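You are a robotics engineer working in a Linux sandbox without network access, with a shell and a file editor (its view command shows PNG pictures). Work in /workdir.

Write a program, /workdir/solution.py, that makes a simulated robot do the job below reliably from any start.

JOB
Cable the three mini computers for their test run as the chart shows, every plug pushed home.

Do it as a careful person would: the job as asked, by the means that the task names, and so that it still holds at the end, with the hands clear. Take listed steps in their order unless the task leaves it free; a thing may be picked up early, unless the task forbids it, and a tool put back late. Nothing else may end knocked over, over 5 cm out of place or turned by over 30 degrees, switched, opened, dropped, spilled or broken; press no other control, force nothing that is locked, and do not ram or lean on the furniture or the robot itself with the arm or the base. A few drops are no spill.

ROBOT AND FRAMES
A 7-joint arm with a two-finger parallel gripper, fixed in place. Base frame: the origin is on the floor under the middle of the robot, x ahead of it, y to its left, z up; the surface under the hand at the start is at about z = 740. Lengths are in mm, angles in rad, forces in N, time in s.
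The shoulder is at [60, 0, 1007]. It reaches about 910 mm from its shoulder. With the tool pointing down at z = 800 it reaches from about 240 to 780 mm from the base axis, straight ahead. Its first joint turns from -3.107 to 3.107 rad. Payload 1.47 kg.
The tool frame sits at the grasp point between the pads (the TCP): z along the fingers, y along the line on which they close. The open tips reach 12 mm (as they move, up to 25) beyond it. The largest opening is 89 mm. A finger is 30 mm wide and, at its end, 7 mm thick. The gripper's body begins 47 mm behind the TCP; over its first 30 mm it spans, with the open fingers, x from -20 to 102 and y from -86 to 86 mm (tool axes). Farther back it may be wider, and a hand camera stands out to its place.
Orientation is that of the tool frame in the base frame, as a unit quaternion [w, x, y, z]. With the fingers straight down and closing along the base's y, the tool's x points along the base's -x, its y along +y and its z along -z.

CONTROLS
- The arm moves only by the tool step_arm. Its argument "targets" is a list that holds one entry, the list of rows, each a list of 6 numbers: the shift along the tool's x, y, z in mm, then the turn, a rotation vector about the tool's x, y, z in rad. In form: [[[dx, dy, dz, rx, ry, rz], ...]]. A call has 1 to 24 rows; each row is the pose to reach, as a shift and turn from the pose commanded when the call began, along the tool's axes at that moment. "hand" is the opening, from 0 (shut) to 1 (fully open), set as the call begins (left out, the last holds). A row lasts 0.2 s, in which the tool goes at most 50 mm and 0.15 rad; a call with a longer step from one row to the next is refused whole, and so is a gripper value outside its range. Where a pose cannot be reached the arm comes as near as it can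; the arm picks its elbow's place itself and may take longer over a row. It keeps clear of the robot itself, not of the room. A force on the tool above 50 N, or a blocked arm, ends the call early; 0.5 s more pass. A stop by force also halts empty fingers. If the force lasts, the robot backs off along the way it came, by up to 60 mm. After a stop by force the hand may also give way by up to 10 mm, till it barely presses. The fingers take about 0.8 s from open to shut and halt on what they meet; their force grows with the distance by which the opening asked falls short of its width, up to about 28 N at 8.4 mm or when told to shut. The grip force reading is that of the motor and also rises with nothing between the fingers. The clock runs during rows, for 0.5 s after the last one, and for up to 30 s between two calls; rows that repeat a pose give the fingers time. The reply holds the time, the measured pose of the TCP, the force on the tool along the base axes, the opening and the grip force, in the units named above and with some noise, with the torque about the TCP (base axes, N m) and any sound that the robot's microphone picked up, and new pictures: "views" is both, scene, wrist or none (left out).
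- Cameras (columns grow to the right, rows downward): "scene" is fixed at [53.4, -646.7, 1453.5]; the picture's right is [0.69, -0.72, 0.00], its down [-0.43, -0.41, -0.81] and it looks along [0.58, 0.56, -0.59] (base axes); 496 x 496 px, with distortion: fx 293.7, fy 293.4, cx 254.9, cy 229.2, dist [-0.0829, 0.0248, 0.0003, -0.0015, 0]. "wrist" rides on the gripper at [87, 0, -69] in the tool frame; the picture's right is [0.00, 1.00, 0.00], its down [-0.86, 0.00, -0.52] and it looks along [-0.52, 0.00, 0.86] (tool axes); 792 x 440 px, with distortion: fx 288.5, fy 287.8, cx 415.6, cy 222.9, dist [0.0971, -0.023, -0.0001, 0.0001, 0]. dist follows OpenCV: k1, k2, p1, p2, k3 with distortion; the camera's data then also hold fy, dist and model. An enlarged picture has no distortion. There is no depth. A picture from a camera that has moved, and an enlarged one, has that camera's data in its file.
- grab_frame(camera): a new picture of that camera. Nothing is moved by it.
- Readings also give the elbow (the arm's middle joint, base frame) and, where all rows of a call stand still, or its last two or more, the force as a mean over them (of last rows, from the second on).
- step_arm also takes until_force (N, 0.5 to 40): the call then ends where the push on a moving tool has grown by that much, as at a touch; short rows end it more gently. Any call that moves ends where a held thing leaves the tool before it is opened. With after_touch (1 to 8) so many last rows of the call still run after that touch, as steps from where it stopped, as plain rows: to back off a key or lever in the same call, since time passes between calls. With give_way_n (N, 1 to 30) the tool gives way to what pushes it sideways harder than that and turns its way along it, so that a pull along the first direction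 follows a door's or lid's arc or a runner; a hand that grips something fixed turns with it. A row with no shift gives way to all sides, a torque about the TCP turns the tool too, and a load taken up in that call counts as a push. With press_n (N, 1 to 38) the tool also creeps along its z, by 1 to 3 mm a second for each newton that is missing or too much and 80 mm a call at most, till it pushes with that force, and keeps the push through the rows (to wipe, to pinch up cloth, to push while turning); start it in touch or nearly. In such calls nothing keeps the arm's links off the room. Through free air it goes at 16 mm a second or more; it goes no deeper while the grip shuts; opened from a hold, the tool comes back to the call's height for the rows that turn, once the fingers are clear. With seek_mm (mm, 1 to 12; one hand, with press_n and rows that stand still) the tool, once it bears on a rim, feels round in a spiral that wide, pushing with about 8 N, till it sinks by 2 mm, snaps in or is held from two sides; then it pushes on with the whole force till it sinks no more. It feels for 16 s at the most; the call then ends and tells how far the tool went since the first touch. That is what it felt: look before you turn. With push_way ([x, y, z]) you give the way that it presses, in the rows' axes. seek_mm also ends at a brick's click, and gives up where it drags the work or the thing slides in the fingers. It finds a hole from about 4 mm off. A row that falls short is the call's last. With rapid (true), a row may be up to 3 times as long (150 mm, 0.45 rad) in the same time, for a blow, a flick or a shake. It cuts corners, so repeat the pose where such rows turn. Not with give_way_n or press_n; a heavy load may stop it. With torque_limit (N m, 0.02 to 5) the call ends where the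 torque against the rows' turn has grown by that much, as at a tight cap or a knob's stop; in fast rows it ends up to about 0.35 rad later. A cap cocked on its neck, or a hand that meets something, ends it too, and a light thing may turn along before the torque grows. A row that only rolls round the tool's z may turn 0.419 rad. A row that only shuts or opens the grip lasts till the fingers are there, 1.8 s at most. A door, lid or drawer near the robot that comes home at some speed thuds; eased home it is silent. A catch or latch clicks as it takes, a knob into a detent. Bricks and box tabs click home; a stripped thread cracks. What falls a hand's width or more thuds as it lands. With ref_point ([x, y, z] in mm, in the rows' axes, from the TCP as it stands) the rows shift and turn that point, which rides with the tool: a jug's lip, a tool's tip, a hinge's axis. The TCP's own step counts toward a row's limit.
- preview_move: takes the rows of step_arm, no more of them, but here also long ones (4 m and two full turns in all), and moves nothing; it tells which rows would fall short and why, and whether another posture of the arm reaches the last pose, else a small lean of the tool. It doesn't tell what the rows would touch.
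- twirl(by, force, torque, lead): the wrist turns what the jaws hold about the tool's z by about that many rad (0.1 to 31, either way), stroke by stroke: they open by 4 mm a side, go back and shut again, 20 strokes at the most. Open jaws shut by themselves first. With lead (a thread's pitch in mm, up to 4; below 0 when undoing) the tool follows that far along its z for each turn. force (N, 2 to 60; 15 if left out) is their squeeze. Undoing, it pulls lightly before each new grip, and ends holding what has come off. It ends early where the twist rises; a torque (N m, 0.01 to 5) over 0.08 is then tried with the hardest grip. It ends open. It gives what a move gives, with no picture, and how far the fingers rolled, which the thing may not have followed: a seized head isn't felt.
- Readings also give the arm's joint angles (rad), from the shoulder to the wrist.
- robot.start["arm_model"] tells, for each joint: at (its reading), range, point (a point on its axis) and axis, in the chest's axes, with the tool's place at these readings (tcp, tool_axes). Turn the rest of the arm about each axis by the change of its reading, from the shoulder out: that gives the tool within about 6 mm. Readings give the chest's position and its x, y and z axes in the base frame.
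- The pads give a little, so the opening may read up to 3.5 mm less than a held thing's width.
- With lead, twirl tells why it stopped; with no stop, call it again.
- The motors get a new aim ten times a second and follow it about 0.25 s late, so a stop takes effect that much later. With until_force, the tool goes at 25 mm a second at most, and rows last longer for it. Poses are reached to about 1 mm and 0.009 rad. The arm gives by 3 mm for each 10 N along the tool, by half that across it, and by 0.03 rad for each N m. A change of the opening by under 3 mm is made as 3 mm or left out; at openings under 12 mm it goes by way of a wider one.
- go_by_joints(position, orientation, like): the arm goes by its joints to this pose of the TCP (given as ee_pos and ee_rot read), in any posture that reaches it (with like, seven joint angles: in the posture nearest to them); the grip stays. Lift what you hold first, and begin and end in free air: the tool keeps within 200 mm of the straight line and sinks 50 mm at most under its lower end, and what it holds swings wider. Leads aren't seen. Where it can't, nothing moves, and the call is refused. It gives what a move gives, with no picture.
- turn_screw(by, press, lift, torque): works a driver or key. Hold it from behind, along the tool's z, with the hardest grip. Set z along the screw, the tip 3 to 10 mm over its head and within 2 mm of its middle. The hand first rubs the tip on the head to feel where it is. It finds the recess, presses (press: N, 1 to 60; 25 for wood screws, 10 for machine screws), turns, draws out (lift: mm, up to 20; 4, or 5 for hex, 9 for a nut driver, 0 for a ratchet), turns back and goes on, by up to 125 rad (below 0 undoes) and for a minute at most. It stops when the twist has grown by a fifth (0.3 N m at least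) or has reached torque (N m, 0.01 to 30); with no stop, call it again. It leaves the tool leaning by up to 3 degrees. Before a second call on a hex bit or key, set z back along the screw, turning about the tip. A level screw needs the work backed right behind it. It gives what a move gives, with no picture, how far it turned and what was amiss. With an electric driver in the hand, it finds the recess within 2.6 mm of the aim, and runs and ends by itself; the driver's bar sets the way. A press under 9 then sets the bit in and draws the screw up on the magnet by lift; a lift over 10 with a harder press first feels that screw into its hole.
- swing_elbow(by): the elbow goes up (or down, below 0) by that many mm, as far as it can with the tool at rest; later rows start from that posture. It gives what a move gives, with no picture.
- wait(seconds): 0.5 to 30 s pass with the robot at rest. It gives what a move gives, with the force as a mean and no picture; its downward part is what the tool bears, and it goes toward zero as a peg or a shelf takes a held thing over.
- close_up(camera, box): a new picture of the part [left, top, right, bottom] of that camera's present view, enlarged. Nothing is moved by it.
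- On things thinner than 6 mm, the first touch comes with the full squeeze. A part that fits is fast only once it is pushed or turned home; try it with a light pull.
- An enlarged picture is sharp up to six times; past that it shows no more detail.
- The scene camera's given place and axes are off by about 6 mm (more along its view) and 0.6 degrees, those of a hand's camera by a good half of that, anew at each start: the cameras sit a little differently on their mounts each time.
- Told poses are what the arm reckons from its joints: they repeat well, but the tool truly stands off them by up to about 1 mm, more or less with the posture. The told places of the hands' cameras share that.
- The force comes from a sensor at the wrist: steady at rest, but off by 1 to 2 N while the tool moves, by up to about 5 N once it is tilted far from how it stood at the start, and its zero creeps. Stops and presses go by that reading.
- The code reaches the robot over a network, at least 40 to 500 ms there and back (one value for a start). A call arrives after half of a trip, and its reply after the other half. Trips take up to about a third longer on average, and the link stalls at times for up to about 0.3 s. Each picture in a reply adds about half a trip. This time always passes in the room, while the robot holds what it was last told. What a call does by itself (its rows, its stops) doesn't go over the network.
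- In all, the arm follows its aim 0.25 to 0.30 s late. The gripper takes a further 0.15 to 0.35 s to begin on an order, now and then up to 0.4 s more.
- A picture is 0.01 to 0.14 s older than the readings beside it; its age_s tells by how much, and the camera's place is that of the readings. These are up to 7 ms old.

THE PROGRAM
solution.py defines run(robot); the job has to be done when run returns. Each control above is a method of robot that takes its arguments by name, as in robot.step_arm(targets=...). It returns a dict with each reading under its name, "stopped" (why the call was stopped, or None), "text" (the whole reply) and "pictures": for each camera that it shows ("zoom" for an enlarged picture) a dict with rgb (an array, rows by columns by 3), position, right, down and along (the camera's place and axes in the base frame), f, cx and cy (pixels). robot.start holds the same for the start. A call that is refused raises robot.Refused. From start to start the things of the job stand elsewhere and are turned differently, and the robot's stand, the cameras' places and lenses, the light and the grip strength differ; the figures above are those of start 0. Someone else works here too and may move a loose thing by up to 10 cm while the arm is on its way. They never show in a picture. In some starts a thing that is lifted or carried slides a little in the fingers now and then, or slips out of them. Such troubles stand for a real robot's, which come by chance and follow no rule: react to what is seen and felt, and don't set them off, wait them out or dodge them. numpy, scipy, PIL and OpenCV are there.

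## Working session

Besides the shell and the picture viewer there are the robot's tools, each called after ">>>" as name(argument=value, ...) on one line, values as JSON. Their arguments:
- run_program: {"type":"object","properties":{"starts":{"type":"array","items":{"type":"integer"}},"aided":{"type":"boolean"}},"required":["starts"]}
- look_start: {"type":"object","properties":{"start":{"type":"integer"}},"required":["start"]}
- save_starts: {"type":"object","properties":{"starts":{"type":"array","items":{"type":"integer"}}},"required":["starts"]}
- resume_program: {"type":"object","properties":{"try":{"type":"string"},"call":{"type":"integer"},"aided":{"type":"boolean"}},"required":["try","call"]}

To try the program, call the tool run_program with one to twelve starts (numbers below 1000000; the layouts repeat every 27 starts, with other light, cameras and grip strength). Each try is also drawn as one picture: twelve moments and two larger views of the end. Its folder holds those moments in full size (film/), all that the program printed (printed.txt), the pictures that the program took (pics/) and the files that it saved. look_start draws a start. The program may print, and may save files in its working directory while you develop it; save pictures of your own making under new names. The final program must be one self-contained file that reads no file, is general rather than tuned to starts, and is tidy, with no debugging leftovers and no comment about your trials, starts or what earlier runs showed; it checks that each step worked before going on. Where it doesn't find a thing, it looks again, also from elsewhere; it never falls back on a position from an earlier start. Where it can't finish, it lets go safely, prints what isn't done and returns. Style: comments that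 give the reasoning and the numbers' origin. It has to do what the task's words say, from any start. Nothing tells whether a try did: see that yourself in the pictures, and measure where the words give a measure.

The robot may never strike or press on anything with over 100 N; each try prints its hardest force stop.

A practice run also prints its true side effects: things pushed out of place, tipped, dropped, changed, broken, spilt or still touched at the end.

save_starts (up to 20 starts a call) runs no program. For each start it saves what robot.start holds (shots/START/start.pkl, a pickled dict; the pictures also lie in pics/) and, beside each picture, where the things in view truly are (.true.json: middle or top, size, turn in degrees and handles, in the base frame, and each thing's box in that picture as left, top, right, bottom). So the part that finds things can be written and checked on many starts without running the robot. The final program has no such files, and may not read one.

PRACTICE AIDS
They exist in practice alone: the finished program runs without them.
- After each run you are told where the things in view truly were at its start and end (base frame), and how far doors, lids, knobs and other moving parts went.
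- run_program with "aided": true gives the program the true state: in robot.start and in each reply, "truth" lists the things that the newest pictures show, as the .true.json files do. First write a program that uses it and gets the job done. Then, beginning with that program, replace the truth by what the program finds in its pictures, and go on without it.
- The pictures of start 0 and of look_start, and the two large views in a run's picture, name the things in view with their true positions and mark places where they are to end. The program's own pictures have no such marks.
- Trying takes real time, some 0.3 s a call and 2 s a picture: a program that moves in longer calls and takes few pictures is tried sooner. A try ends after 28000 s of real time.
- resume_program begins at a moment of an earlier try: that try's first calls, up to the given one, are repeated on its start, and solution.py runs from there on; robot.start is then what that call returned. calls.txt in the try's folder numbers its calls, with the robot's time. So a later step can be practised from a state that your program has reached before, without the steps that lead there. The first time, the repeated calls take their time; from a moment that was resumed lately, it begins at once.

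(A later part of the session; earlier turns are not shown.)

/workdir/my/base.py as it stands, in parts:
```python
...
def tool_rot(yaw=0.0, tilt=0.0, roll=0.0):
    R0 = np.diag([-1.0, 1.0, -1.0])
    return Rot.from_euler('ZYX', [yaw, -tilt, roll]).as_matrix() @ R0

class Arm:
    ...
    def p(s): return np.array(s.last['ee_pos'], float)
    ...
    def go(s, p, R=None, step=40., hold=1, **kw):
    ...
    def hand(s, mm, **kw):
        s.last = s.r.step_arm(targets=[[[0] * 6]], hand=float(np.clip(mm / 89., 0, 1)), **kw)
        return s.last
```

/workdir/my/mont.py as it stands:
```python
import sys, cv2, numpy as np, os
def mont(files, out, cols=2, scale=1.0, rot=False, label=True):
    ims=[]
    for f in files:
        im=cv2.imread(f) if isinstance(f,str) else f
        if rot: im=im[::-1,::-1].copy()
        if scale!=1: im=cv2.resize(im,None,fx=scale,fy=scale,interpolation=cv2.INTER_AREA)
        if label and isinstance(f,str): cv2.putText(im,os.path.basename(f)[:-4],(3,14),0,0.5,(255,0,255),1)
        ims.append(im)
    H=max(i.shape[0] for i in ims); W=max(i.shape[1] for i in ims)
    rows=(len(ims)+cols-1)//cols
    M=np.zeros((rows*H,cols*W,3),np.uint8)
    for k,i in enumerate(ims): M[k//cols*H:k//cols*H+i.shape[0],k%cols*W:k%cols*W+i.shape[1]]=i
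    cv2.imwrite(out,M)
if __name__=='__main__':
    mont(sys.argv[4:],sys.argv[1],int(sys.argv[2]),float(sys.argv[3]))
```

View /workdir/my/a.png

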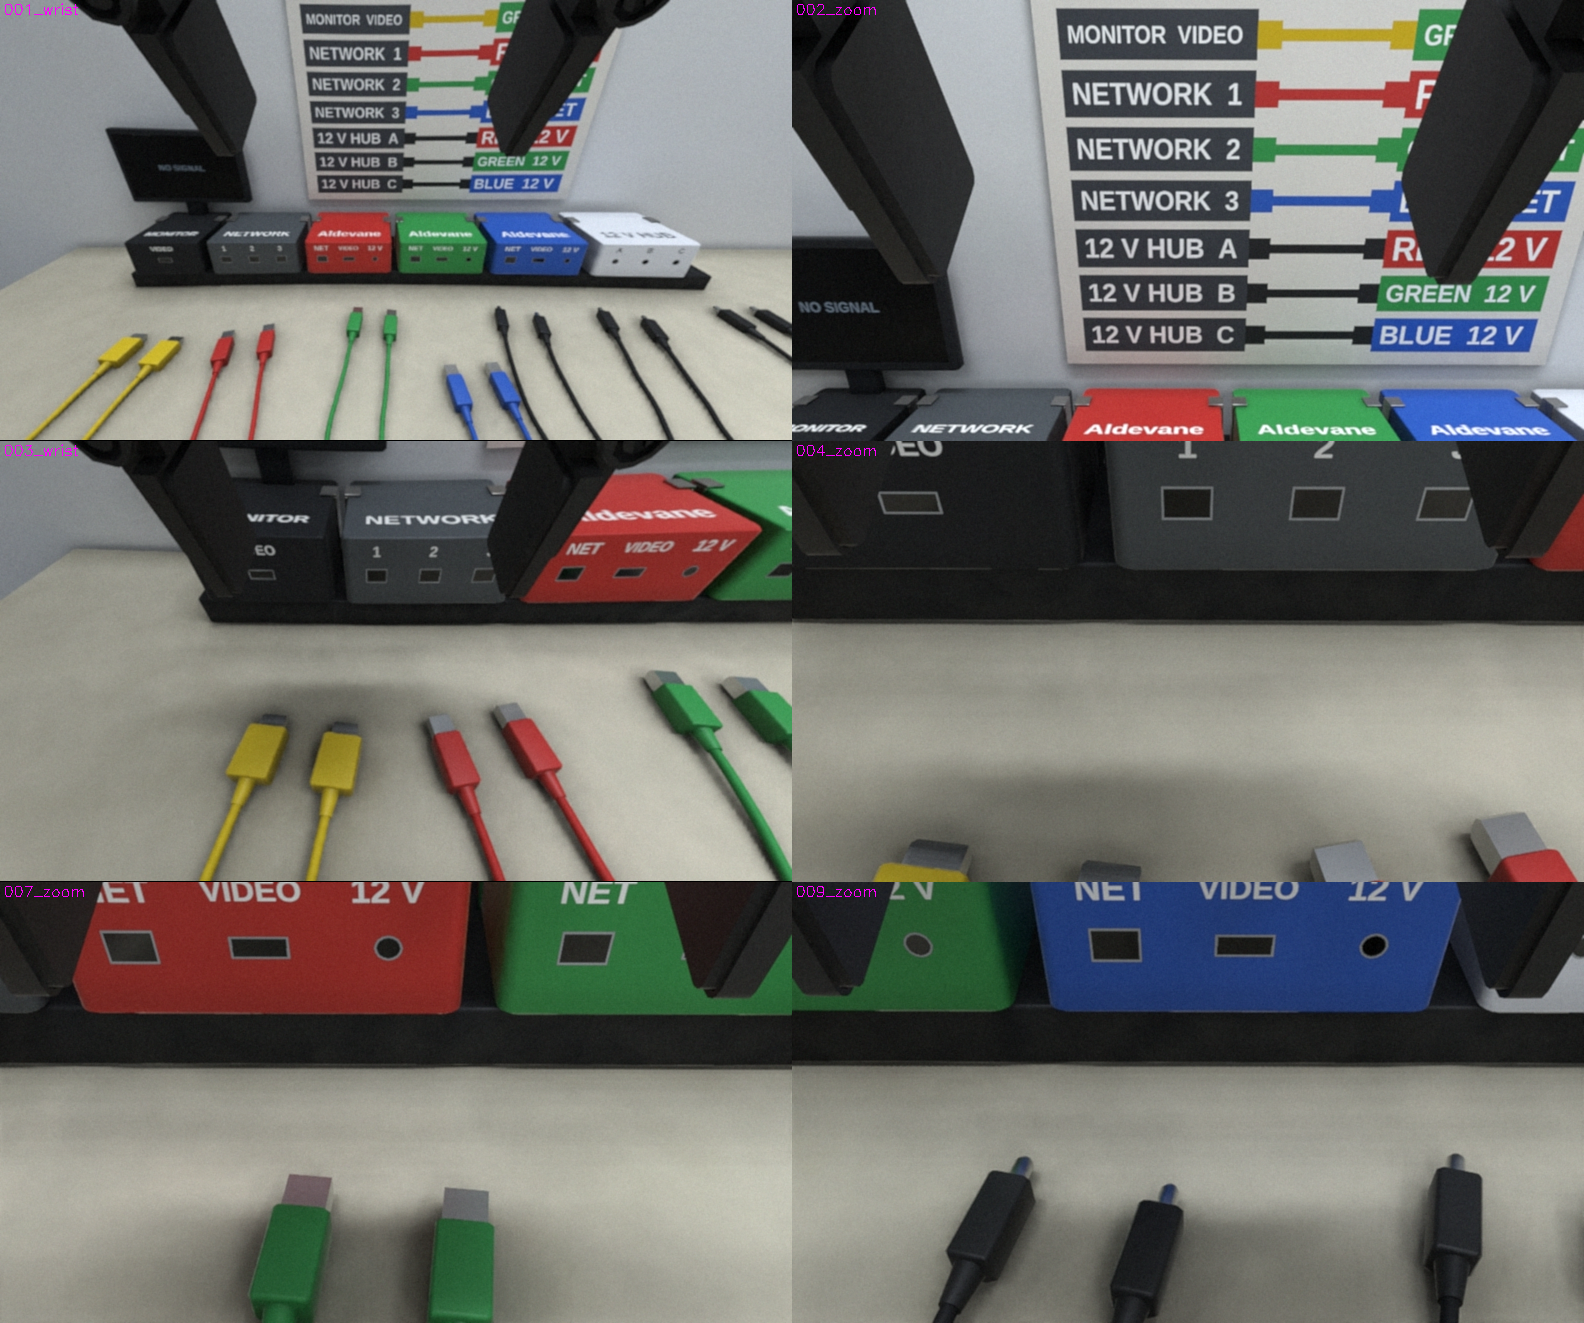

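View /workdir/my/b.png

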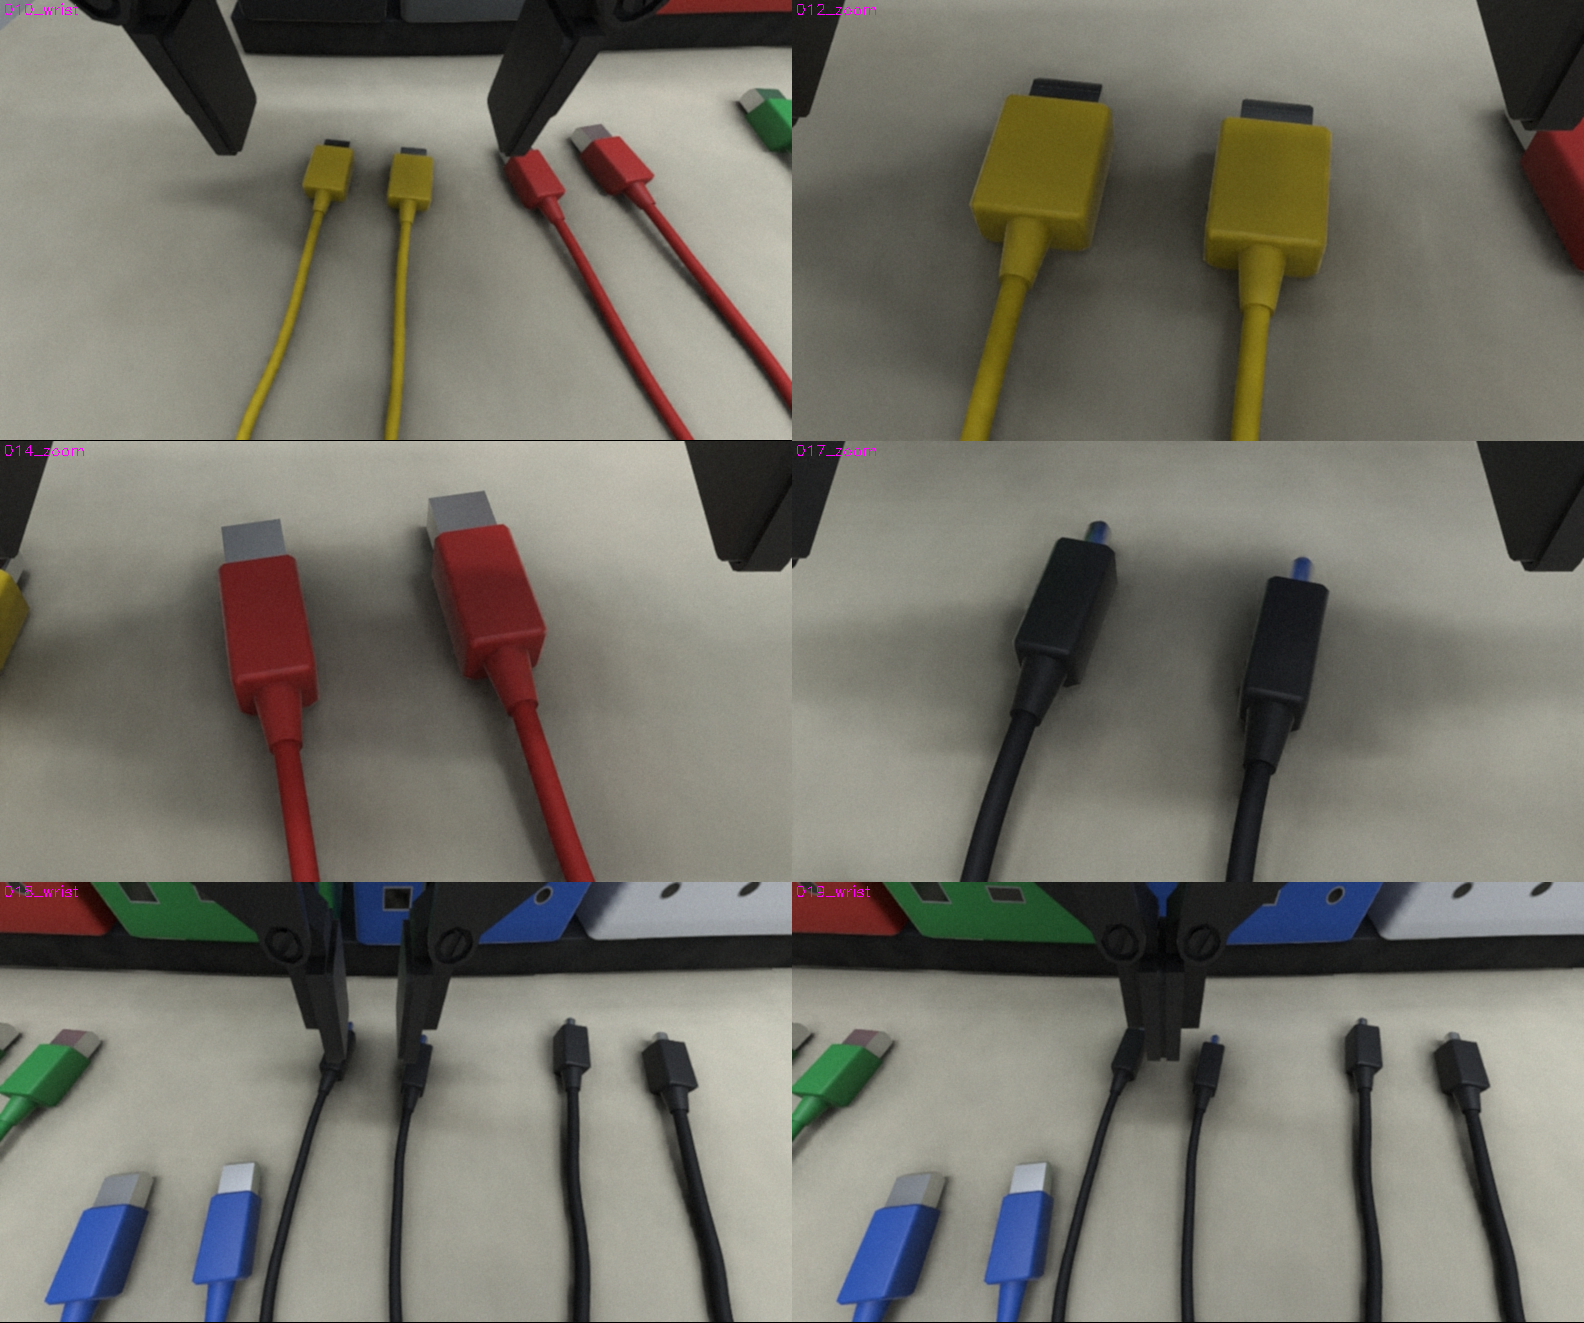

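```bash
cd /workdir; cat > my/cam.py <<'EOF'
import json, numpy as np, cv2
def load(path):
    d=json.load(open(path[:-4]+'.json')); d['rgb']=cv2.imread(path)[...,::-1].copy()
    return Cam(d)
class Cam:
    def __init__(s,d):
        s.rgb=d['rgb']; s.p=np.array(d['position'],float)
        R=np.array([d['right'],d['down'],d['along']],float)
        u,_,v=np.linalg.svd(R); s.R=u@v
        s.f=d['f']; s.fy=d.get('fy',d['f']); s.cx=d['cx']; s.cy=d['cy']; s.dist=np.array(d.get('dist',[0]*5),float)
    def proj(s,P):
        c=(np.asarray(P,float)-s.p)@s.R.T
        z=np.maximum(c[...,2],1e-3)
        x,y=c[...,0]/z,c[...,1]/z
        k1,k2,p1,p2,k3=s.dist; r2=x*x+y*y; g=1+r2*(k1+r2*(k2+r2*k3))
        xd=x*g+2*p1*x*y+p2*(r2+2*x*x); yd=y*g+p1*(r2+2*y*y)+2*p2*x*y
        uv=np.stack([s.f*xd+s.cx,s.fy*yd+s.cy],-1)
        uv[(r2>2.6)|(c[...,2]<1)]=-1e4
        return uv
    def ray(s,uv):
        uv=np.asarray(uv,float)
        K=np.array([[s.f,0,s.cx],[0,s.fy,s.cy],[0,0,1]])
        n=cv2.undistortPoints(uv.reshape(-1,1,2),K,s.dist).reshape(uv.shape)
        d=np.concatenate([n,np.ones(n.shape[:-1]+(1,))],-1)@s.R
        return d/np.linalg.norm(d,axis=-1,keepdims=True)
    def onz(s,uv,z):
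        d=s.ray(uv); return s.p+d*((z-s.p[2])/d[...,2:3])
    def onx(s,uv,x):
        d=s.ray(uv); return s.p+d*((x-s.p[0])/d[...,0:1])
    def sample(s,P):
        uv=s.proj(P).astype(np.float32)
        return cv2.remap(s.rgb,uv[...,0],uv[...,1],cv2.INTER_LINEAR)
def tri(cams,uvs):
    A=np.zeros((3,3));b=np.zeros(3)
    for c,uv in zip(cams,uvs):
        d=c.ray(np.array(uv,float)); M=np.eye(3)-np.outer(d,d); A+=M;b+=M@c.p
    return np.linalg.solve(A,b)
EOF
python3 - <<'EOF'
import sys; sys.path.insert(0,'my')
from cam import *
P='runs/004_start0/pics/'
cs=[load(P+n+'.png') for n in ['001_wrist','003_wrist','005_wrist','008_wrist','018_wrist']]
best=[]
ys=np.arange(300,-330,-0.5); zs=np.arange(820,735,-0.5)
def face(c,X):
    Y,Z=np.meshgrid(ys,zs); return c.sample(np.stack([np.full_like(Y,X),Y,Z],-1))
for X in np.arange(670,710,1.):
    a=face(cs[1],X).astype(float).mean(2); b=face(cs[2],X).astype(float).mean(2); c=face(cs[3],X).astype(float).mean(2)
    def cc(a,b,y0,y1):
        m=(ys<y0)&(ys>y1); n=(zs<800)&(zs>765)
        a=a[n][:,m]; b=b[n][:,m]; a=a-cv2.GaussianBlur(a,(0,0),4); b=b-cv2.GaussianBlur(b,(0,0),4)
        return np.corrcoef(a.ravel(),b.ravel())[0,1]
    best.append((X,round(cc(a,b,130,60),2),round(cc(b,c,-70,-130),2)))
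print(best)
X=max(best,key=lambda t:t[1]+t[2])[0]
out=np.vstack([face(c,X) for c in cs])[...,::-1].copy()
for y in range(300,-330,-50): cv2.putText(out,str(y),(int((300-y)*2),12),0,0.4,(255,0,255),1); cv2.line(out,(int((300-y)*2),12),(int((300-y)*2),20),(255,0,255))
cv2.imwrite('my/a.png',out)
EOF
```

```text
[(np.float64(670.0), np.float64(0.31), np.float64(0.33)), (np.float64(671.0), np.float64(0.35), np.float64(0.32)), (np.float64(672.0), np.float64(0.37), np.float64(0.28)), (np.float64(673.0), np.float64(0.37), np.float64(0.25)), (np.float64(674.0), np.float64(0.42), np.float64(0.25)), (np.float64(675.0), np.float64(0.61), np.float64(0.3)), (np.float64(676.0), np.float64(0.7), np.float64(0.39)), (np.float64(677.0), np.float64(0.57), np.float64(0.42)), (np.float64(678.0), np.float64(0.5), np.float64(0.42)), (np.float64(679.0), np.float64(0.44), np.float64(0.36)), (np.float64(680.0), np.float64(0.33), np.float64(0.18)), (np.float64(681.0), np.float64(0.26), np.float64(0.06)), (np.float64(682.0), np.float64(0.21), np.float64(0.05)), (np.float64(683.0), np.float64(0.17), np.float64(0.01)), (np.float64(684.0), np.float64(0.16), np.float64(-0.03)), (np.float64(685.0), np.float64(0.13), np.float64(-0.0)), (np.float64(686.0), np.float64(0.04), np.float64(0.02)), (np.float64(687.0), np.float64(-0.06), np.float64(0.03)), (np.float64(688.0), np.float64(-0.06), np.float64(0.04)), (np.float64(689.0), np.float64(0.04), np.float64(0.06)), (np.float64(690.0), np.float64(0.09), np.float64(0.02)), (np.float64(691.0), np.float64(0.01), np.float64(-0.06)), (np.float64(692.0), np.float64(-0.07), np.float64(-0.08)), (np.float64(693.0), np.float64(-0.05), np.float64(-0.05)), (np.float64(694.0), np.float64(0.03), np.float64(-0.06)), (np.float64(695.0), np.float64(0.04), np.float64(-0.11)),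 (np.float64(696.0), np.float64(-0.01), np.float64(-0.13)), (np.float64(697.0), np.float64(-0.04), np.float64(-0.05)), (np.float64(698.0), np.float64(-0.03), np.float64(0.04)), (np.float64(699.0), np.float64(0.0), np.float64(0.05)), (np.float64(700.0), np.float64(0.03), np.float64(-0.02)), (np.float64(701.0), np.float64(0.03), np.float64(-0.06)), (np.float64(702.0), np.float64(-0.0), np.float64(-0.04)), (np.float64(703.0), np.float64(-0.02), np.float64(0.01)), (np.float64(704.0), np.float64(-0.02), np.float64(0.04)), (np.float64(705.0), np.float64(-0.01), np.float64(0.03)), (np.float64(706.0), np.float64(0.01), np.float64(0.01)), (np.float64(707.0), np.float64(0.03), np.float64(0.0)), (np.float64(708.0), np.float64(0.04), np.float64(0.03)), (np.float64(709.0), np.float64(0.04), np.float64(0.06))]
```

View /workdir/my/a.png

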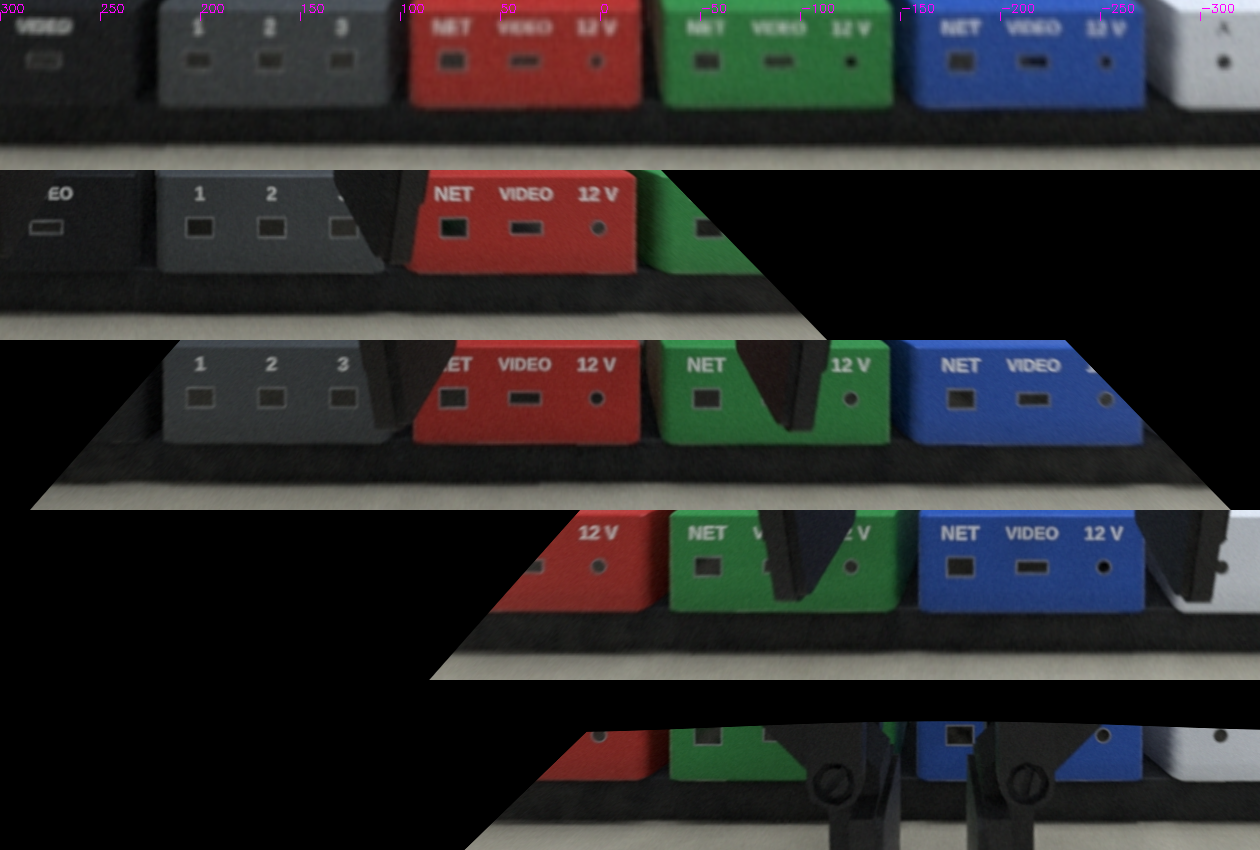

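```bash
cd /workdir; python3 - <<'EOF'
import sys; sys.path.insert(0,'my')
from cam import *
import json
ys=np.arange(550,-650,-1.); xs=np.arange(800,150,-1.)
out=[]
for i in range(40):
    c=load(f'shots/{i}/pics/000_wrist.png')
    Y,X=np.meshgrid(ys,xs)
    im=c.sample(np.stack([X,Y,np.full_like(X,818)],-1))
    hsv=cv2.cvtColor(im,cv2.COLOR_RGB2HSV)
    res=[]
    for nm,m in (('r',((hsv[...,0]<8)|(hsv[...,0]>172))),('g',(hsv[...,0]>50)&(hsv[...,0]<80)),('b',(hsv[...,0]>100)&(hsv[...,0]<125))):
        m=(m&(hsv[...,1]>100)&(hsv[...,2]>40)).astype(np.uint8)
        m=cv2.morphologyEx(m,cv2.MORPH_CLOSE,np.ones((7,7),np.uint8))
        m=cv2.morphologyEx(m,cv2.MORPH_OPEN,np.ones((25,25),np.uint8))
        n,l,st,ce=cv2.connectedComponentsWithStats(m)
        if n>1:
            k=1+np.argmax(st[1:,4]); x,y,w,h,a=st[k]
            res.append((nm,int(ys[x]),int(ys[x+w-1]),int(xs[y]),int(xs[y+h-1])))
    T=json.load(open(f'shots/{i}/pics/000_wrist.true.json'))['things']+json.load(open(f'shots/{i}/pics/000_scene.true.json'))['things']
    pl=np.array([t['centre']+[t['yaw'],t['tilt']] for t in T if 'plug' in t['name']])
    print(i,res,'plug x',pl[:,0].min(),pl[:,0].max(),'y',pl[:,1].min(),pl[:,1].max(),'zmax',pl[:,2].max(),'yaw',pl[:,3].min(),pl[:,3].max(),'tilt',pl[:,4].min())
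EOF
```

```text
0 [('r', 96, -24, 778, 708), ('g', -32, -73, 776, 713), ('b', -135, -269, 696, 627)] plug x 526.0 614.0 y -193.0 260.0 zmax 746.0 yaw -103.0 -79.0 tilt 90.0
1 [('r', 239, 124, 723, 654), ('g', 114, -2, 723, 656), ('b', -2, -121, 646, 587)] plug x 465.0 581.0 y -47.0 456.0 zmax 747.0 yaw -119.0 -78.0 tilt 89.0
2 [('r', 88, -28, 726, 657), ('g', -83, -164, 617, 589), ('b', -162, -279, 727, 656)] plug x 497.0 585.0 y -211.0 298.0 zmax 746.0 yaw -95.0 -69.0 tilt 90.0
3 [('r', 41, -107, 727, 573), ('b', -222, -332, 726, 657)] plug x 493.0 568.0 y -278.0 231.0 zmax 746.0 yaw -90.0 -68.0 tilt 90.0
4 [('r', 151, 35, 723, 653), ('g', 25, -32, 721, 655), ('b', -81, -207, 642, 577)] plug x 418.0 531.0 y -145.0 321.0 zmax 747.0 yaw -125.0 -62.0 tilt 87.0
5 [('r', 148, 31, 730, 660), ('g', 20, -94, 730, 661), ('b', -104, -221, 731, 598)] plug x 457.0 559.0 y -127.0 289.0 zmax 747.0 yaw -111.0 -62.0 tilt 88.0
6 [('r', 203, 104, 641, 582), ('g', 69, -44, 718, 652), ('b', -53, -171, 720, 650)] plug x 474.0 562.0 y -95.0 398.0 zmax 746.0 yaw -102.0 -79.0 tilt 90.0
7 [('r', 160, 47, 636, 578), ('g', 28, -87, 713, 648), ('b', -95, -213, 715, 648)] plug x 461.0 583.0 y -135.0 288.0 zmax 746.0 yaw -97.0 -71.0 tilt 90.0
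8 [('r', 190, 74, 768, 700), ('g', 75, 34, 659, 630), ('b', -37, -167, 690, 628)] plug x 592.0 623.0 y -132.0 389.0 zmax 746.0 yaw -107.0 -60.0 tilt 90.0
9 [('r', 30, -87, 645, 589), ('g', -86, -202, 724, 656), ('b', -212, -328, 723, 654)] plug x 472.0 568.0 y -246.0 251.0 zmax 747.0 yaw -108.0 -81.0 tilt 88.0
10 [('r', 135, 22, 661, 595), ('g', 13, -98, 661, 595), ('b', -96, -209, 586, 537)] plug x 443.0 526.0 y -153.0 337.0 zmax 747.0 yaw -121.0 -57.0 tilt 90.0
11 [('r', 98, -19, 774, 702), ('g', -27, -110, 770, 704), ('b', -168, -255, 688, 625)] plug x 500.0 609.0 y -186.0 229.0 zmax 746.0 yaw -125.0 -92.0 tilt 90.0
12 [('r', 189, 69, 675, 605), ('g', 63, -53, 675, 607), ('b', -62, -179, 678, 607)] plug x 378.0 517.0 y -31.0 353.0 zmax 748.0 yaw -133.0 -93.0 tilt 88.0
13 [('r', 139, 22, 668, 599), ('g', 15, -101, 667, 601), ('b', -107, -224, 667, 599)] plug x 385.0 536.0 y -146.0 337.0 zmax 746.0 yaw -126.0 -62.0 tilt 90.0
14 [('r', 45, 9, 691, 626), ('g', 13, -102, 768, 701), ('b', -111, -226, 769, 700)] plug x 559.0 638.0 y -169.0 361.0 zmax 746.0 yaw -118.0 -69.0 tilt 89.0
15 [('r', 149, 33, 776, 704), ('g', 24, -16, 774, 709), ('b', -106, -216, 774, 705)] plug x 491.0 630.0 y -168.0 286.0 zmax 747.0 yaw -122.0 -66.0 tilt 88.0
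16 [('r', 196, 80, 769, 700), ('g', 71, 46, 731, 706), ('b', -32, -156, 691, 629)] plug x 500.0 613.0 y -134.0 336.0 zmax 746.0 yaw -121.0 -55.0 tilt 90.0
17 [('r', 144, 26, 774, 703), ('g', 17, -99, 771, 703), ('b', -132, -214, 690, 634)] plug x 516.0 641.0 y -152.0 346.0 zmax 746.0 yaw -114.0 -77.0 tilt 90.0
18 [('r', 34, -84, 694, 629), ('g', -83, -197, 776, 711), ('b', -207, -324, 777, 711)] plug x 497.0 627.0 y -293.0 190.0 zmax 747.0 yaw -98.0 -60.0 tilt 88.0
19 [('r', 80, -41, 672, 603), ('g', -103, -161, 671, 604), ('b', -167, -284, 672, 604)] plug x 441.0 537.0 y -178.0 265.0 zmax 747.0 yaw -116.0 -53.0 tilt 90.0
20 [('r', 88, -28, 677, 606), ('g', -38, -153, 674, 606), ('b', -162, -267, 595, 539)] plug x 438.0 535.0 y -185.0 263.0 zmax 746.0 yaw -126.0 -57.0 tilt 90.0
21 [('r', 49, -68, 720, 649), ('b', -203, -318, 720, 652)] plug x 498.0 587.0 y -271.0 190.0 zmax 747.0 yaw -114.0 -51.0 tilt 87.0
22 [('r', 148, 28, 783, 712), ('g', 19, -100, 782, 713), ('b', -107, -201, 784, 712)] plug x 525.0 622.0 y -163.0 316.0 zmax 747.0 yaw -121.0 -65.0 tilt 89.0
23 [('r', 211, 117, 692, 626), ('g', 115, 2, 770, 704), ('b', -7, -123, 771, 703)] plug x 525.0 611.0 y -44.0 407.0 zmax 746.0 yaw -96.0 -63.0 tilt 90.0
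24 [('r', 130, 8, 690, 630), ('g', -27, -102, 766, 699), ('b', -111, -226, 767, 699)] plug x 483.0 618.0 y -181.0 298.0 zmax 746.0 yaw -124.0 -68.0 tilt 90.0
25 [('r', 185, 67, 666, 597), ('g', 24, -64, 586, 537), ('b', -68, -181, 667, 597)] plug x 406.0 527.0 y -112.0 358.0 zmax 747.0 yaw -104.0 -46.0 tilt 88.0
26 [('r', 95, -21, 718, 649), ('g', -30, -85, 718, 652), ('b', -171, -270, 720, 651)] plug x 461.0 582.0 y -211.0 286.0 zmax 746.0 yaw -123.0 -92.0 tilt 90.0
27 [('r', 98, -21, 781, 712), ('g', -30, -55, 744, 719), ('b', -136, -270, 705, 634)] plug x 526.0 614.0 y -193.0 260.0 zmax 746.0 yaw -103.0 -79.0 tilt 90.0
28 [('r', 230, 113, 719, 651), ('g', 64, -14, 640, 585), ('b', -16, -131, 721, 652)] plug x 465.0 581.0 y -47.0 455.0 zmax 747.0 yaw -119.0 -78.0 tilt 89.0
29 [('r', 93, -23, 724, 654), ('g', -33, -148, 723, 655), ('b', -158, -274, 724, 655)] plug x 497.0 585.0 y -211.0 297.0 zmax 746.0 yaw -95.0 -69.0 tilt 90.0
30 [('r', 56, -47, 636, 579), ('g', -100, -185, 710, 645), ('b', -194, -309, 711, 643)] plug x 493.0 568.0 y -278.0 231.0 zmax 746.0 yaw -90.0 -68.0 tilt 90.0
31 [('r', 145, 26, 728, 656), ('g', 18, -101, 725, 658), ('b', -108, -227, 726, 657)] plug x 418.0 531.0 y -145.0 321.0 zmax 747.0 yaw -125.0 -62.0 tilt 87.0
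32 [('r', 128, 36, 642, 583), ('g', 2, -103, 721, 653), ('b', -113, -228, 723, 653)] plug x 457.0 559.0 y -127.0 289.0 zmax 747.0 yaw -111.0 -62.0 tilt 88.0
33 [('r', 179, 58, 645, 588), ('g', 55, -53, 726, 658), ('b', -61, -177, 728, 658)] plug x 474.0 562.0 y -95.0 398.0 zmax 746.0 yaw -102.0 -79.0 tilt 90.0
34 [('r', 144, 29, 719, 652), ('g', 20, -29, 720, 654), ('b', -84, -210, 645, 579)] plug x 461.0 583.0 y -135.0 288.0 zmax 746.0 yaw -97.0 -71.0 tilt 90.0
35 [('r', 193, 76, 767, 697), ('g', 67, -46, 766, 699), ('b', -55, -162, 769, 700)] plug x 592.0 623.0 y -132.0 389.0 zmax 746.0 yaw -107.0 -60.0 tilt 90.0
36 [('r', 43, -75, 721, 652), ('g', -85, -201, 720, 652), ('b', -195, -328, 720, 596)] plug x 472.0 568.0 y -246.0 251.0 zmax 747.0 yaw -108.0 -81.0 tilt 88.0
37 [('r', 132, 13, 592, 542), ('g', 14, -101, 670, 603), ('b', -110, -227, 670, 602)] plug x 443.0 526.0 y -153.0 337.0 zmax 747.0 yaw -121.0 -57.0 tilt 90.0
38 [('r', 80, -23, 694, 627), ('g', -81, -153, 773, 707), ('b', -161, -278, 775, 706)] plug x 500.0 609.0 y -186.0 229.0 zmax 746.0 yaw -125.0 -92.0 tilt 90.0
39 [('r', 180, 63, 675, 606), ('g', 54, -59, 673, 606), ('b', -75, -192, 595, 543)] plug x 378.0 517.0 y -31.0 353.0 zmax 748.0 yaw -133.0 -93.0 tilt 88.0
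```

```bash
cd /workdir; python3 - <<'EOF'
import sys; sys.path.insert(0,'my')
from cam import *
P='runs/004_start0/pics/'
out=[]
for n,c0,yaw,zs in (('012_zoom',(567,218),-8,(751.5,748.2,746)),('014_zoom',(570,158),11,(752.5,750.5,746.5)),('017_zoom',(604,-193),-13,(751.5,746))):
    c=load(P+n+'.png')
    a=np.radians(yaw); e=np.array([np.cos(a),np.sin(a),0]); s=np.array([-np.sin(a),np.cos(a),0])
    for z in zs:
        U,V=np.meshgrid(np.arange(-35,35,0.1),np.arange(14,-14,-0.1))
        im=c.sample(np.array([*c0,z])+U[...,None]*e+V[...,None]*s)[...,::-1].copy()
        im=np.clip(im*1.6,0,255).astype(np.uint8)
        for u in range(-35,36):
            cv2.line(im,((u+35)*10,0),((u+35)*10,14 if u%5==0 else 6),(255,0,255))
            if u%5==0: cv2.putText(im,str(u),((u+35)*10-8,26),0,0.4,(255,0,255))
        for v in range(-14,15): cv2.line(im,(0,(14-v)*10),(14 if v%5==0 else 6,(14-v)*10),(255,0,255))
        cv2.putText(im,f'z={z}',(600,270),0,0.5,(255,0,255))
        out.append(im)
from mont import mont
mont(out,'my/a.png',2)
import json
for i in (0,1,4,8,12):
    T=json.load(open(f'shots/{i}/pics/000_wrist.true.json'))['things']
    print(i,[(t['name'].split()[0],round(np.linalg.norm(np.mean(sorted(t['corners'])[:2],0)-np.mean(sorted(t['corners'])[2:],0)))) for t in T if 'lead' in t['name']])
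EOF
```

```text
0 [('yellow', 197), ('red', 173), ('green', 176), ('blue', 176), ('black', 176), ('black', 174)]
1 [('yellow', 197), ('red', 174), ('green', 176), ('blue', 176), ('black', 176), ('black', 175)]
4 [('yellow', 197), ('red', 174), ('green', 175), ('blue', 175), ('black', 176), ('black', 173)]
8 [('yellow', 199), ('red', 175), ('green', 176), ('blue', 178), ('black', 176), ('black', 176)]
12 [('yellow', 197), ('red', 174), ('green', 174), ('blue', 176), ('black', 177), ('black', 176)]
```

View /workdir/my/a.png

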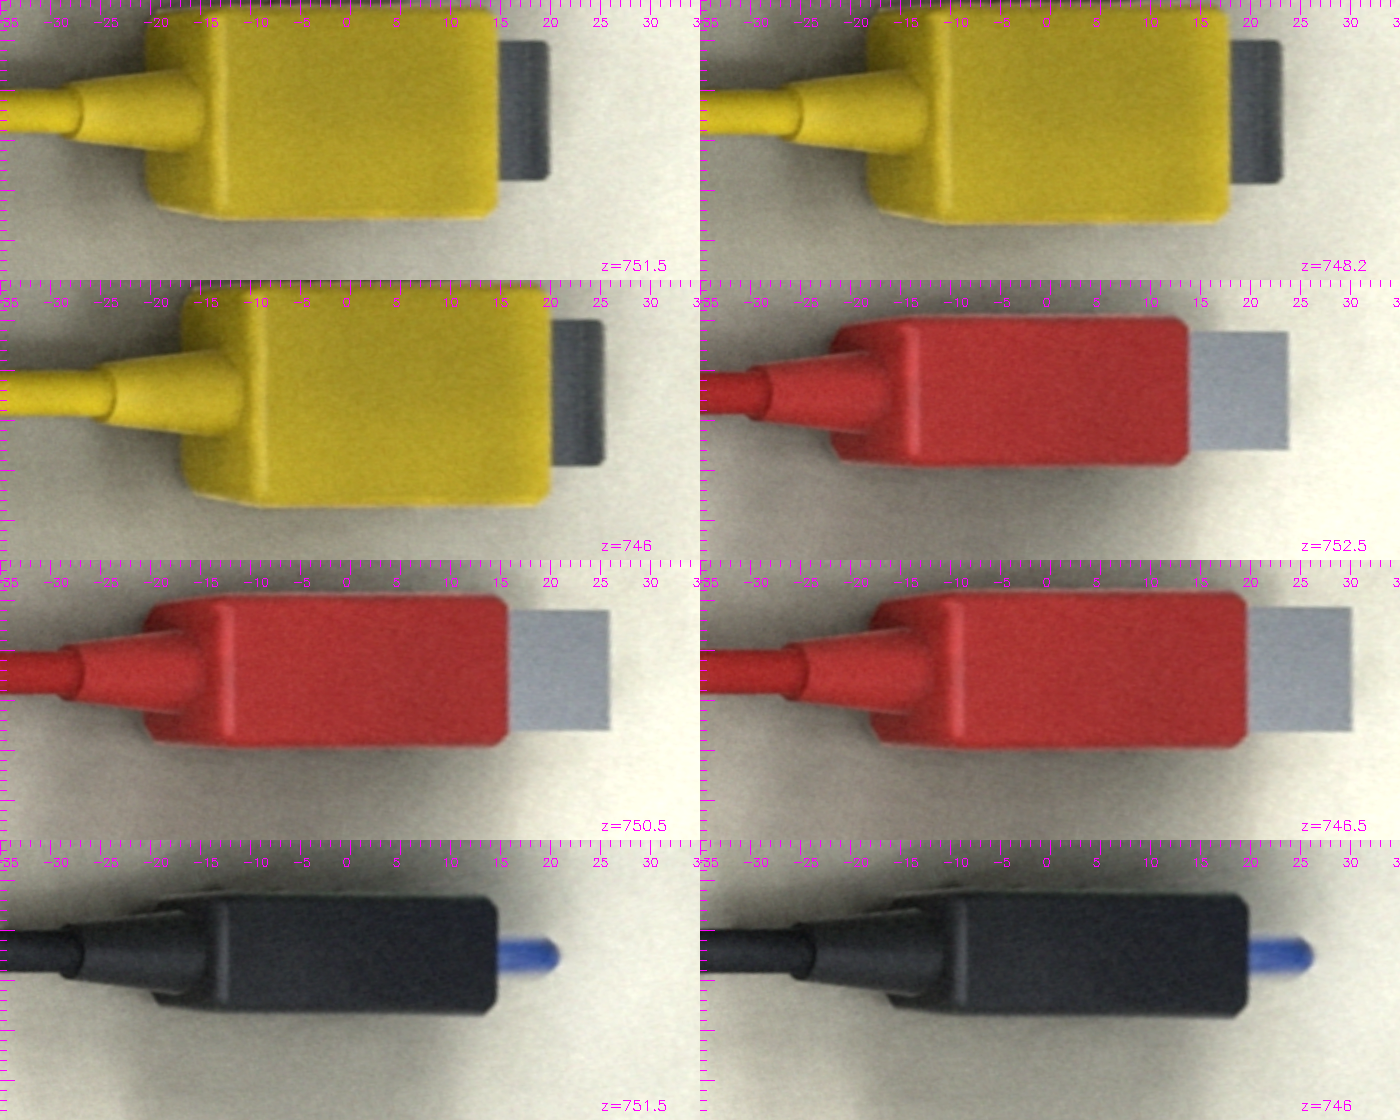

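```bash
cd /workdir; cat my/base.py > solution.py; cat >> solution.py <<'EOF'
def show(tag, r):
    t = [l for l in r['text'].split('\n') if not l.startswith(('chest', 'elbow', 'joint', 'ee_rot'))]
    print(tag, '|', '; '.join(t), '| stopped', r['stopped'])
def tr(r, nm):
    for t in r.get('truth') or []:
        if nm in t['name']: print('    ', {k: v for k, v in t.items() if k not in ('box', 'size')})
def run(robot):
    a = Arm(robot)
    a.go([330, 170, 850], tool_rot())
    for o in (89, 35, 22, 12):
        a.go([330, 170, 775], hand=o / 89)
        r = a.go([330, 170, 740], step=2, hold=0, until_force=3); show(f'touch {o}', r)
        r = a.last = robot.wait(seconds=0.5); show('  ', r)
    a.go([330, 170, 820], hand=28 / 89)
    yaw = np.radians(11); e = np.array([np.cos(yaw), np.sin(yaw), 0])
    c = np.array([570, 158, 0]) - 5 * e
    a.go(c + [0, 0, 800], tool_rot(yaw), views='wrist')
    r = a.go(c + [0, 0, 766.5], tool_rot(yaw), step=10, views='wrist'); show('down', r)
    r = a.hand(0, views='wrist'); show('grip', r)
    robot.close_up(camera='wrist', box=[350, 270, 482, 343])
    r = a.go(c + [0, 0, 812], step=15, views='both'); show('lift', r); tr(r, 'red')
    r = a.go([630, 200, 811], tool_rot(), step=15, views='both'); show('front', r); tr(r, 'red')
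    robot.close_up(camera='wrist', box=[350, 270, 482, 343])
    robot.close_up(camera='scene', box=[170, 170, 253, 253])
    r = a.go([650, 200, 811], tool_rot(), step=1.5, hold=0, until_force=4, views='both'); show('touch', r); tr(r, 'red')
    robot.close_up(camera='wrist', box=[350, 270, 482, 343])
    r = a.last = robot.step_arm(targets=[[[0] * 6] * 10], press_n=25, seek_mm=4, push_way=[-1, 0, 0], views='both'); show('seek', r); tr(r, 'red')
    robot.close_up(camera='wrist', box=[350, 270, 482, 343])
    robot.close_up(camera='scene', box=[170, 170, 253, 253])
    r = a.hand(24); show('open', r)
    r = a.go(a.p + [0, 0, 40], step=15, views='both'); show('up', r); tr(r, 'red')
    r = a.go([560, 150, 900], tool_rot(), views='both'); tr(r, 'red')
EOF
```

```text
(no output)
```

>>> run_program(starts=[0], aided=true)

```text
start 0: the program ran to its end; ended at 55 s after 30 calls; force stops 0; side effects: none; picture: runs/005_start0/film.png
truly, at the start (base frame, mm): yellow video lead middle [443.0, 257.0, 743.0]; yellow video plug middle [572.0, 260.0, 746.0], turned -98.0 degrees; yellow video plug middle [567.0, 218.0, 746.0], turned -98.0 degrees; red network lead middle [457.0, 114.0, 743.0]; red network plug middle [570.0, 158.0, 746.0], turned -79.0 degrees; red network plug middle [578.0, 117.0, 746.0], turned -79.0 degrees; green network lead middle [483.0, 14.0, 743.0]; green network plug middle [604.0, 23.0, 746.0], turned -96.0 degrees; green network plug middle [600.0, -19.0, 746.0], turned -96.0 degrees; blue network lead middle [409.0, -110.0, 743.0]; blue network plug middle [526.0, -78.0, 746.0], turned -85.0 degrees; blue network plug middle [529.0, -120.0, 746.0], turned -85.0 degrees; black power lead middle [493.0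, -159.0, 743.0]; black power plug middle [614.0, -152.0, 746.0], turned -103.0 degrees; black power plug middle [604.0, -193.0, 746.0], turned -103.0 degrees; black power lead middle [497.0, -261.0, 743.0]
truly, at the end (base frame, mm): yellow video lead middle [443.0, 257.0, 743.0]; yellow video plug middle [572.0, 260.0, 746.0], turned -98.0 degrees; yellow video plug middle [567.0, 218.0, 746.0], turned -98.0 degrees; red network lead middle [534.0, 199.0, 757.0]; red network plug middle [665.0, 198.0, 789.0], turned -89.0 degrees; red network plug middle [607.0, 100.0, 746.0], turned -127.0 degrees; green network lead middle [483.0, 14.0, 743.0]; green network plug middle [604.0, 23.0, 746.0], turned -96.0 degrees; green network plug middle [600.0, -19.0, 746.0], turned -96.0 degrees; blue network lead middle [409.0, -110.0, 743.0]; blue network plug middle [526.0, -78.0, 746.0], turned -85.0 degrees; blue network plug middle [529.0, -120.0, 746.0], turned -85.0 degrees; black power lead middle [493.0, -159.0, 743.0]; black power plug middle [614.0, -152.0, 746.0], turned -103.0 degrees; black power plug middle [604.0, -193.0, 746.0], turned -103.0 degrees; black power lead middle [497.0, -261.0, 743.0]
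, 198.0, 757.0], 'corners': [[447.0, 225.0, 746.0], [582.0, 117.0, 746.0], [630.0, 200.0, 791.0], [463.0, 248.0, 750.0]], 'top_z': 791.0}
     {'name': 'red network plug', 'centre': [654.0, 200.0, 791.0], 'yaw': -90.0, 'tilt': 90, 'foot_top_z': [784.0, 798.0]}
     {'name': 'red network plug', 'centre': [602.0, 103.0, 746.0], 'yaw': -124.0, 'tilt': 90, 'foot_top_z': [740.0, 753.0]}
seek | clock: 48.7; ee_pos: [660.5, 198.2, 809.0]; force: [-0.7, 0.0, -0.2]; mean force: [-8.74, -0.08, 1.29]; torque: [0.03, -0.01, -0.05]; opening: 14.9; finger_force: 27.5; the tool went since the first touch: [12.0, -1.9, -2.0]; stopped in row 10: it sank and bears again, or is held from two sides; the commanded pose is now the measured one | stopped stopped in row 10: it sank and bears again, or is held from two sides; the commanded pose is now the measured one
     {'name': 'red network lead', 'centre': [534.0, 199.0, 758.0], 'corners': [[459.0, 229.0, 746.0], [588.0, 114.0, 746.0], [641.0, 198.0, 790.0], [476.0, 252.0, 751.0]], 'top_z': 790.0}
     {'name': 'red network plug', 'centre': [665.0, 198.0, 789.0], 'yaw': -89.0, 'tilt': 88, 'foot_top_z': [781.0, 796.0]}
     {'name': 'red network plug', 'centre': [607.0, 100.0, 746.0], 'yaw': -127.0, 'tilt': 90, 'foot_top_z': [740.0, 753.0]}
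open | clock: 51.2; ee_pos: [660.5, 198.2, 809.0]; force: [0.3, -0.4, 0.4]; mean force: [0.02, -0.43, 0.36]; torque: [0.06, 0.04, -0.01]; opening: 24.0; finger_force: 0.0 | stopped None
up | clock: 52.8; ee_pos: [660.5, 198.4, 848.4]; force: [-0.4, -0.5, 0.5]; torque: [0.07, -0.06, -0.01]; opening: 24.0; finger_force: 0.1 | stopped None
     {'name': 'red network lead', 'centre': [534.0, 199.0, 757.0], 'corners': [[459.0, 229.0, 746.0], [588.0, 114.0, 746.0], [641.0, 198.0, 789.0], [476.0, 252.0, 751.0]], 'top_z': 789.0}
     {'name': 'red network plug', 'centre': [665.0, 198.0, 789.0], 'yaw': -89.0, 'tilt': 88, 'foot_top_z': [781.0, 796.0]}
     {'name': 'red network plug', 'centre': [607.0, 100.0, 746.0], 'yaw': -127.0, 'tilt': 90, 'foot_top_z': [740.0, 753.0]}
     {'name': 'red network lead', 'centre': [534.0, 199.0, 757.0], 'corners': [[459.0, 229.0, 746.0], [588.0, 114.0, 746.0], [641.0, 198.0, 789.0], [476.0, 252.0, 751.0]], 'top_z': 789.0}
     {'name': 'red network plug', 'centre': [665.0, 198.0, 789.0], 'yaw': -89.0, 'tilt': 88, 'foot_top_z': [781.0, 796.0]}
     {'name': 'red network plug', 'centre': [607.0, 100.0, 746.0], 'yaw': -127.0, 'tilt': 90, 'foot_top_z': [740.0, 753.0]}
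```

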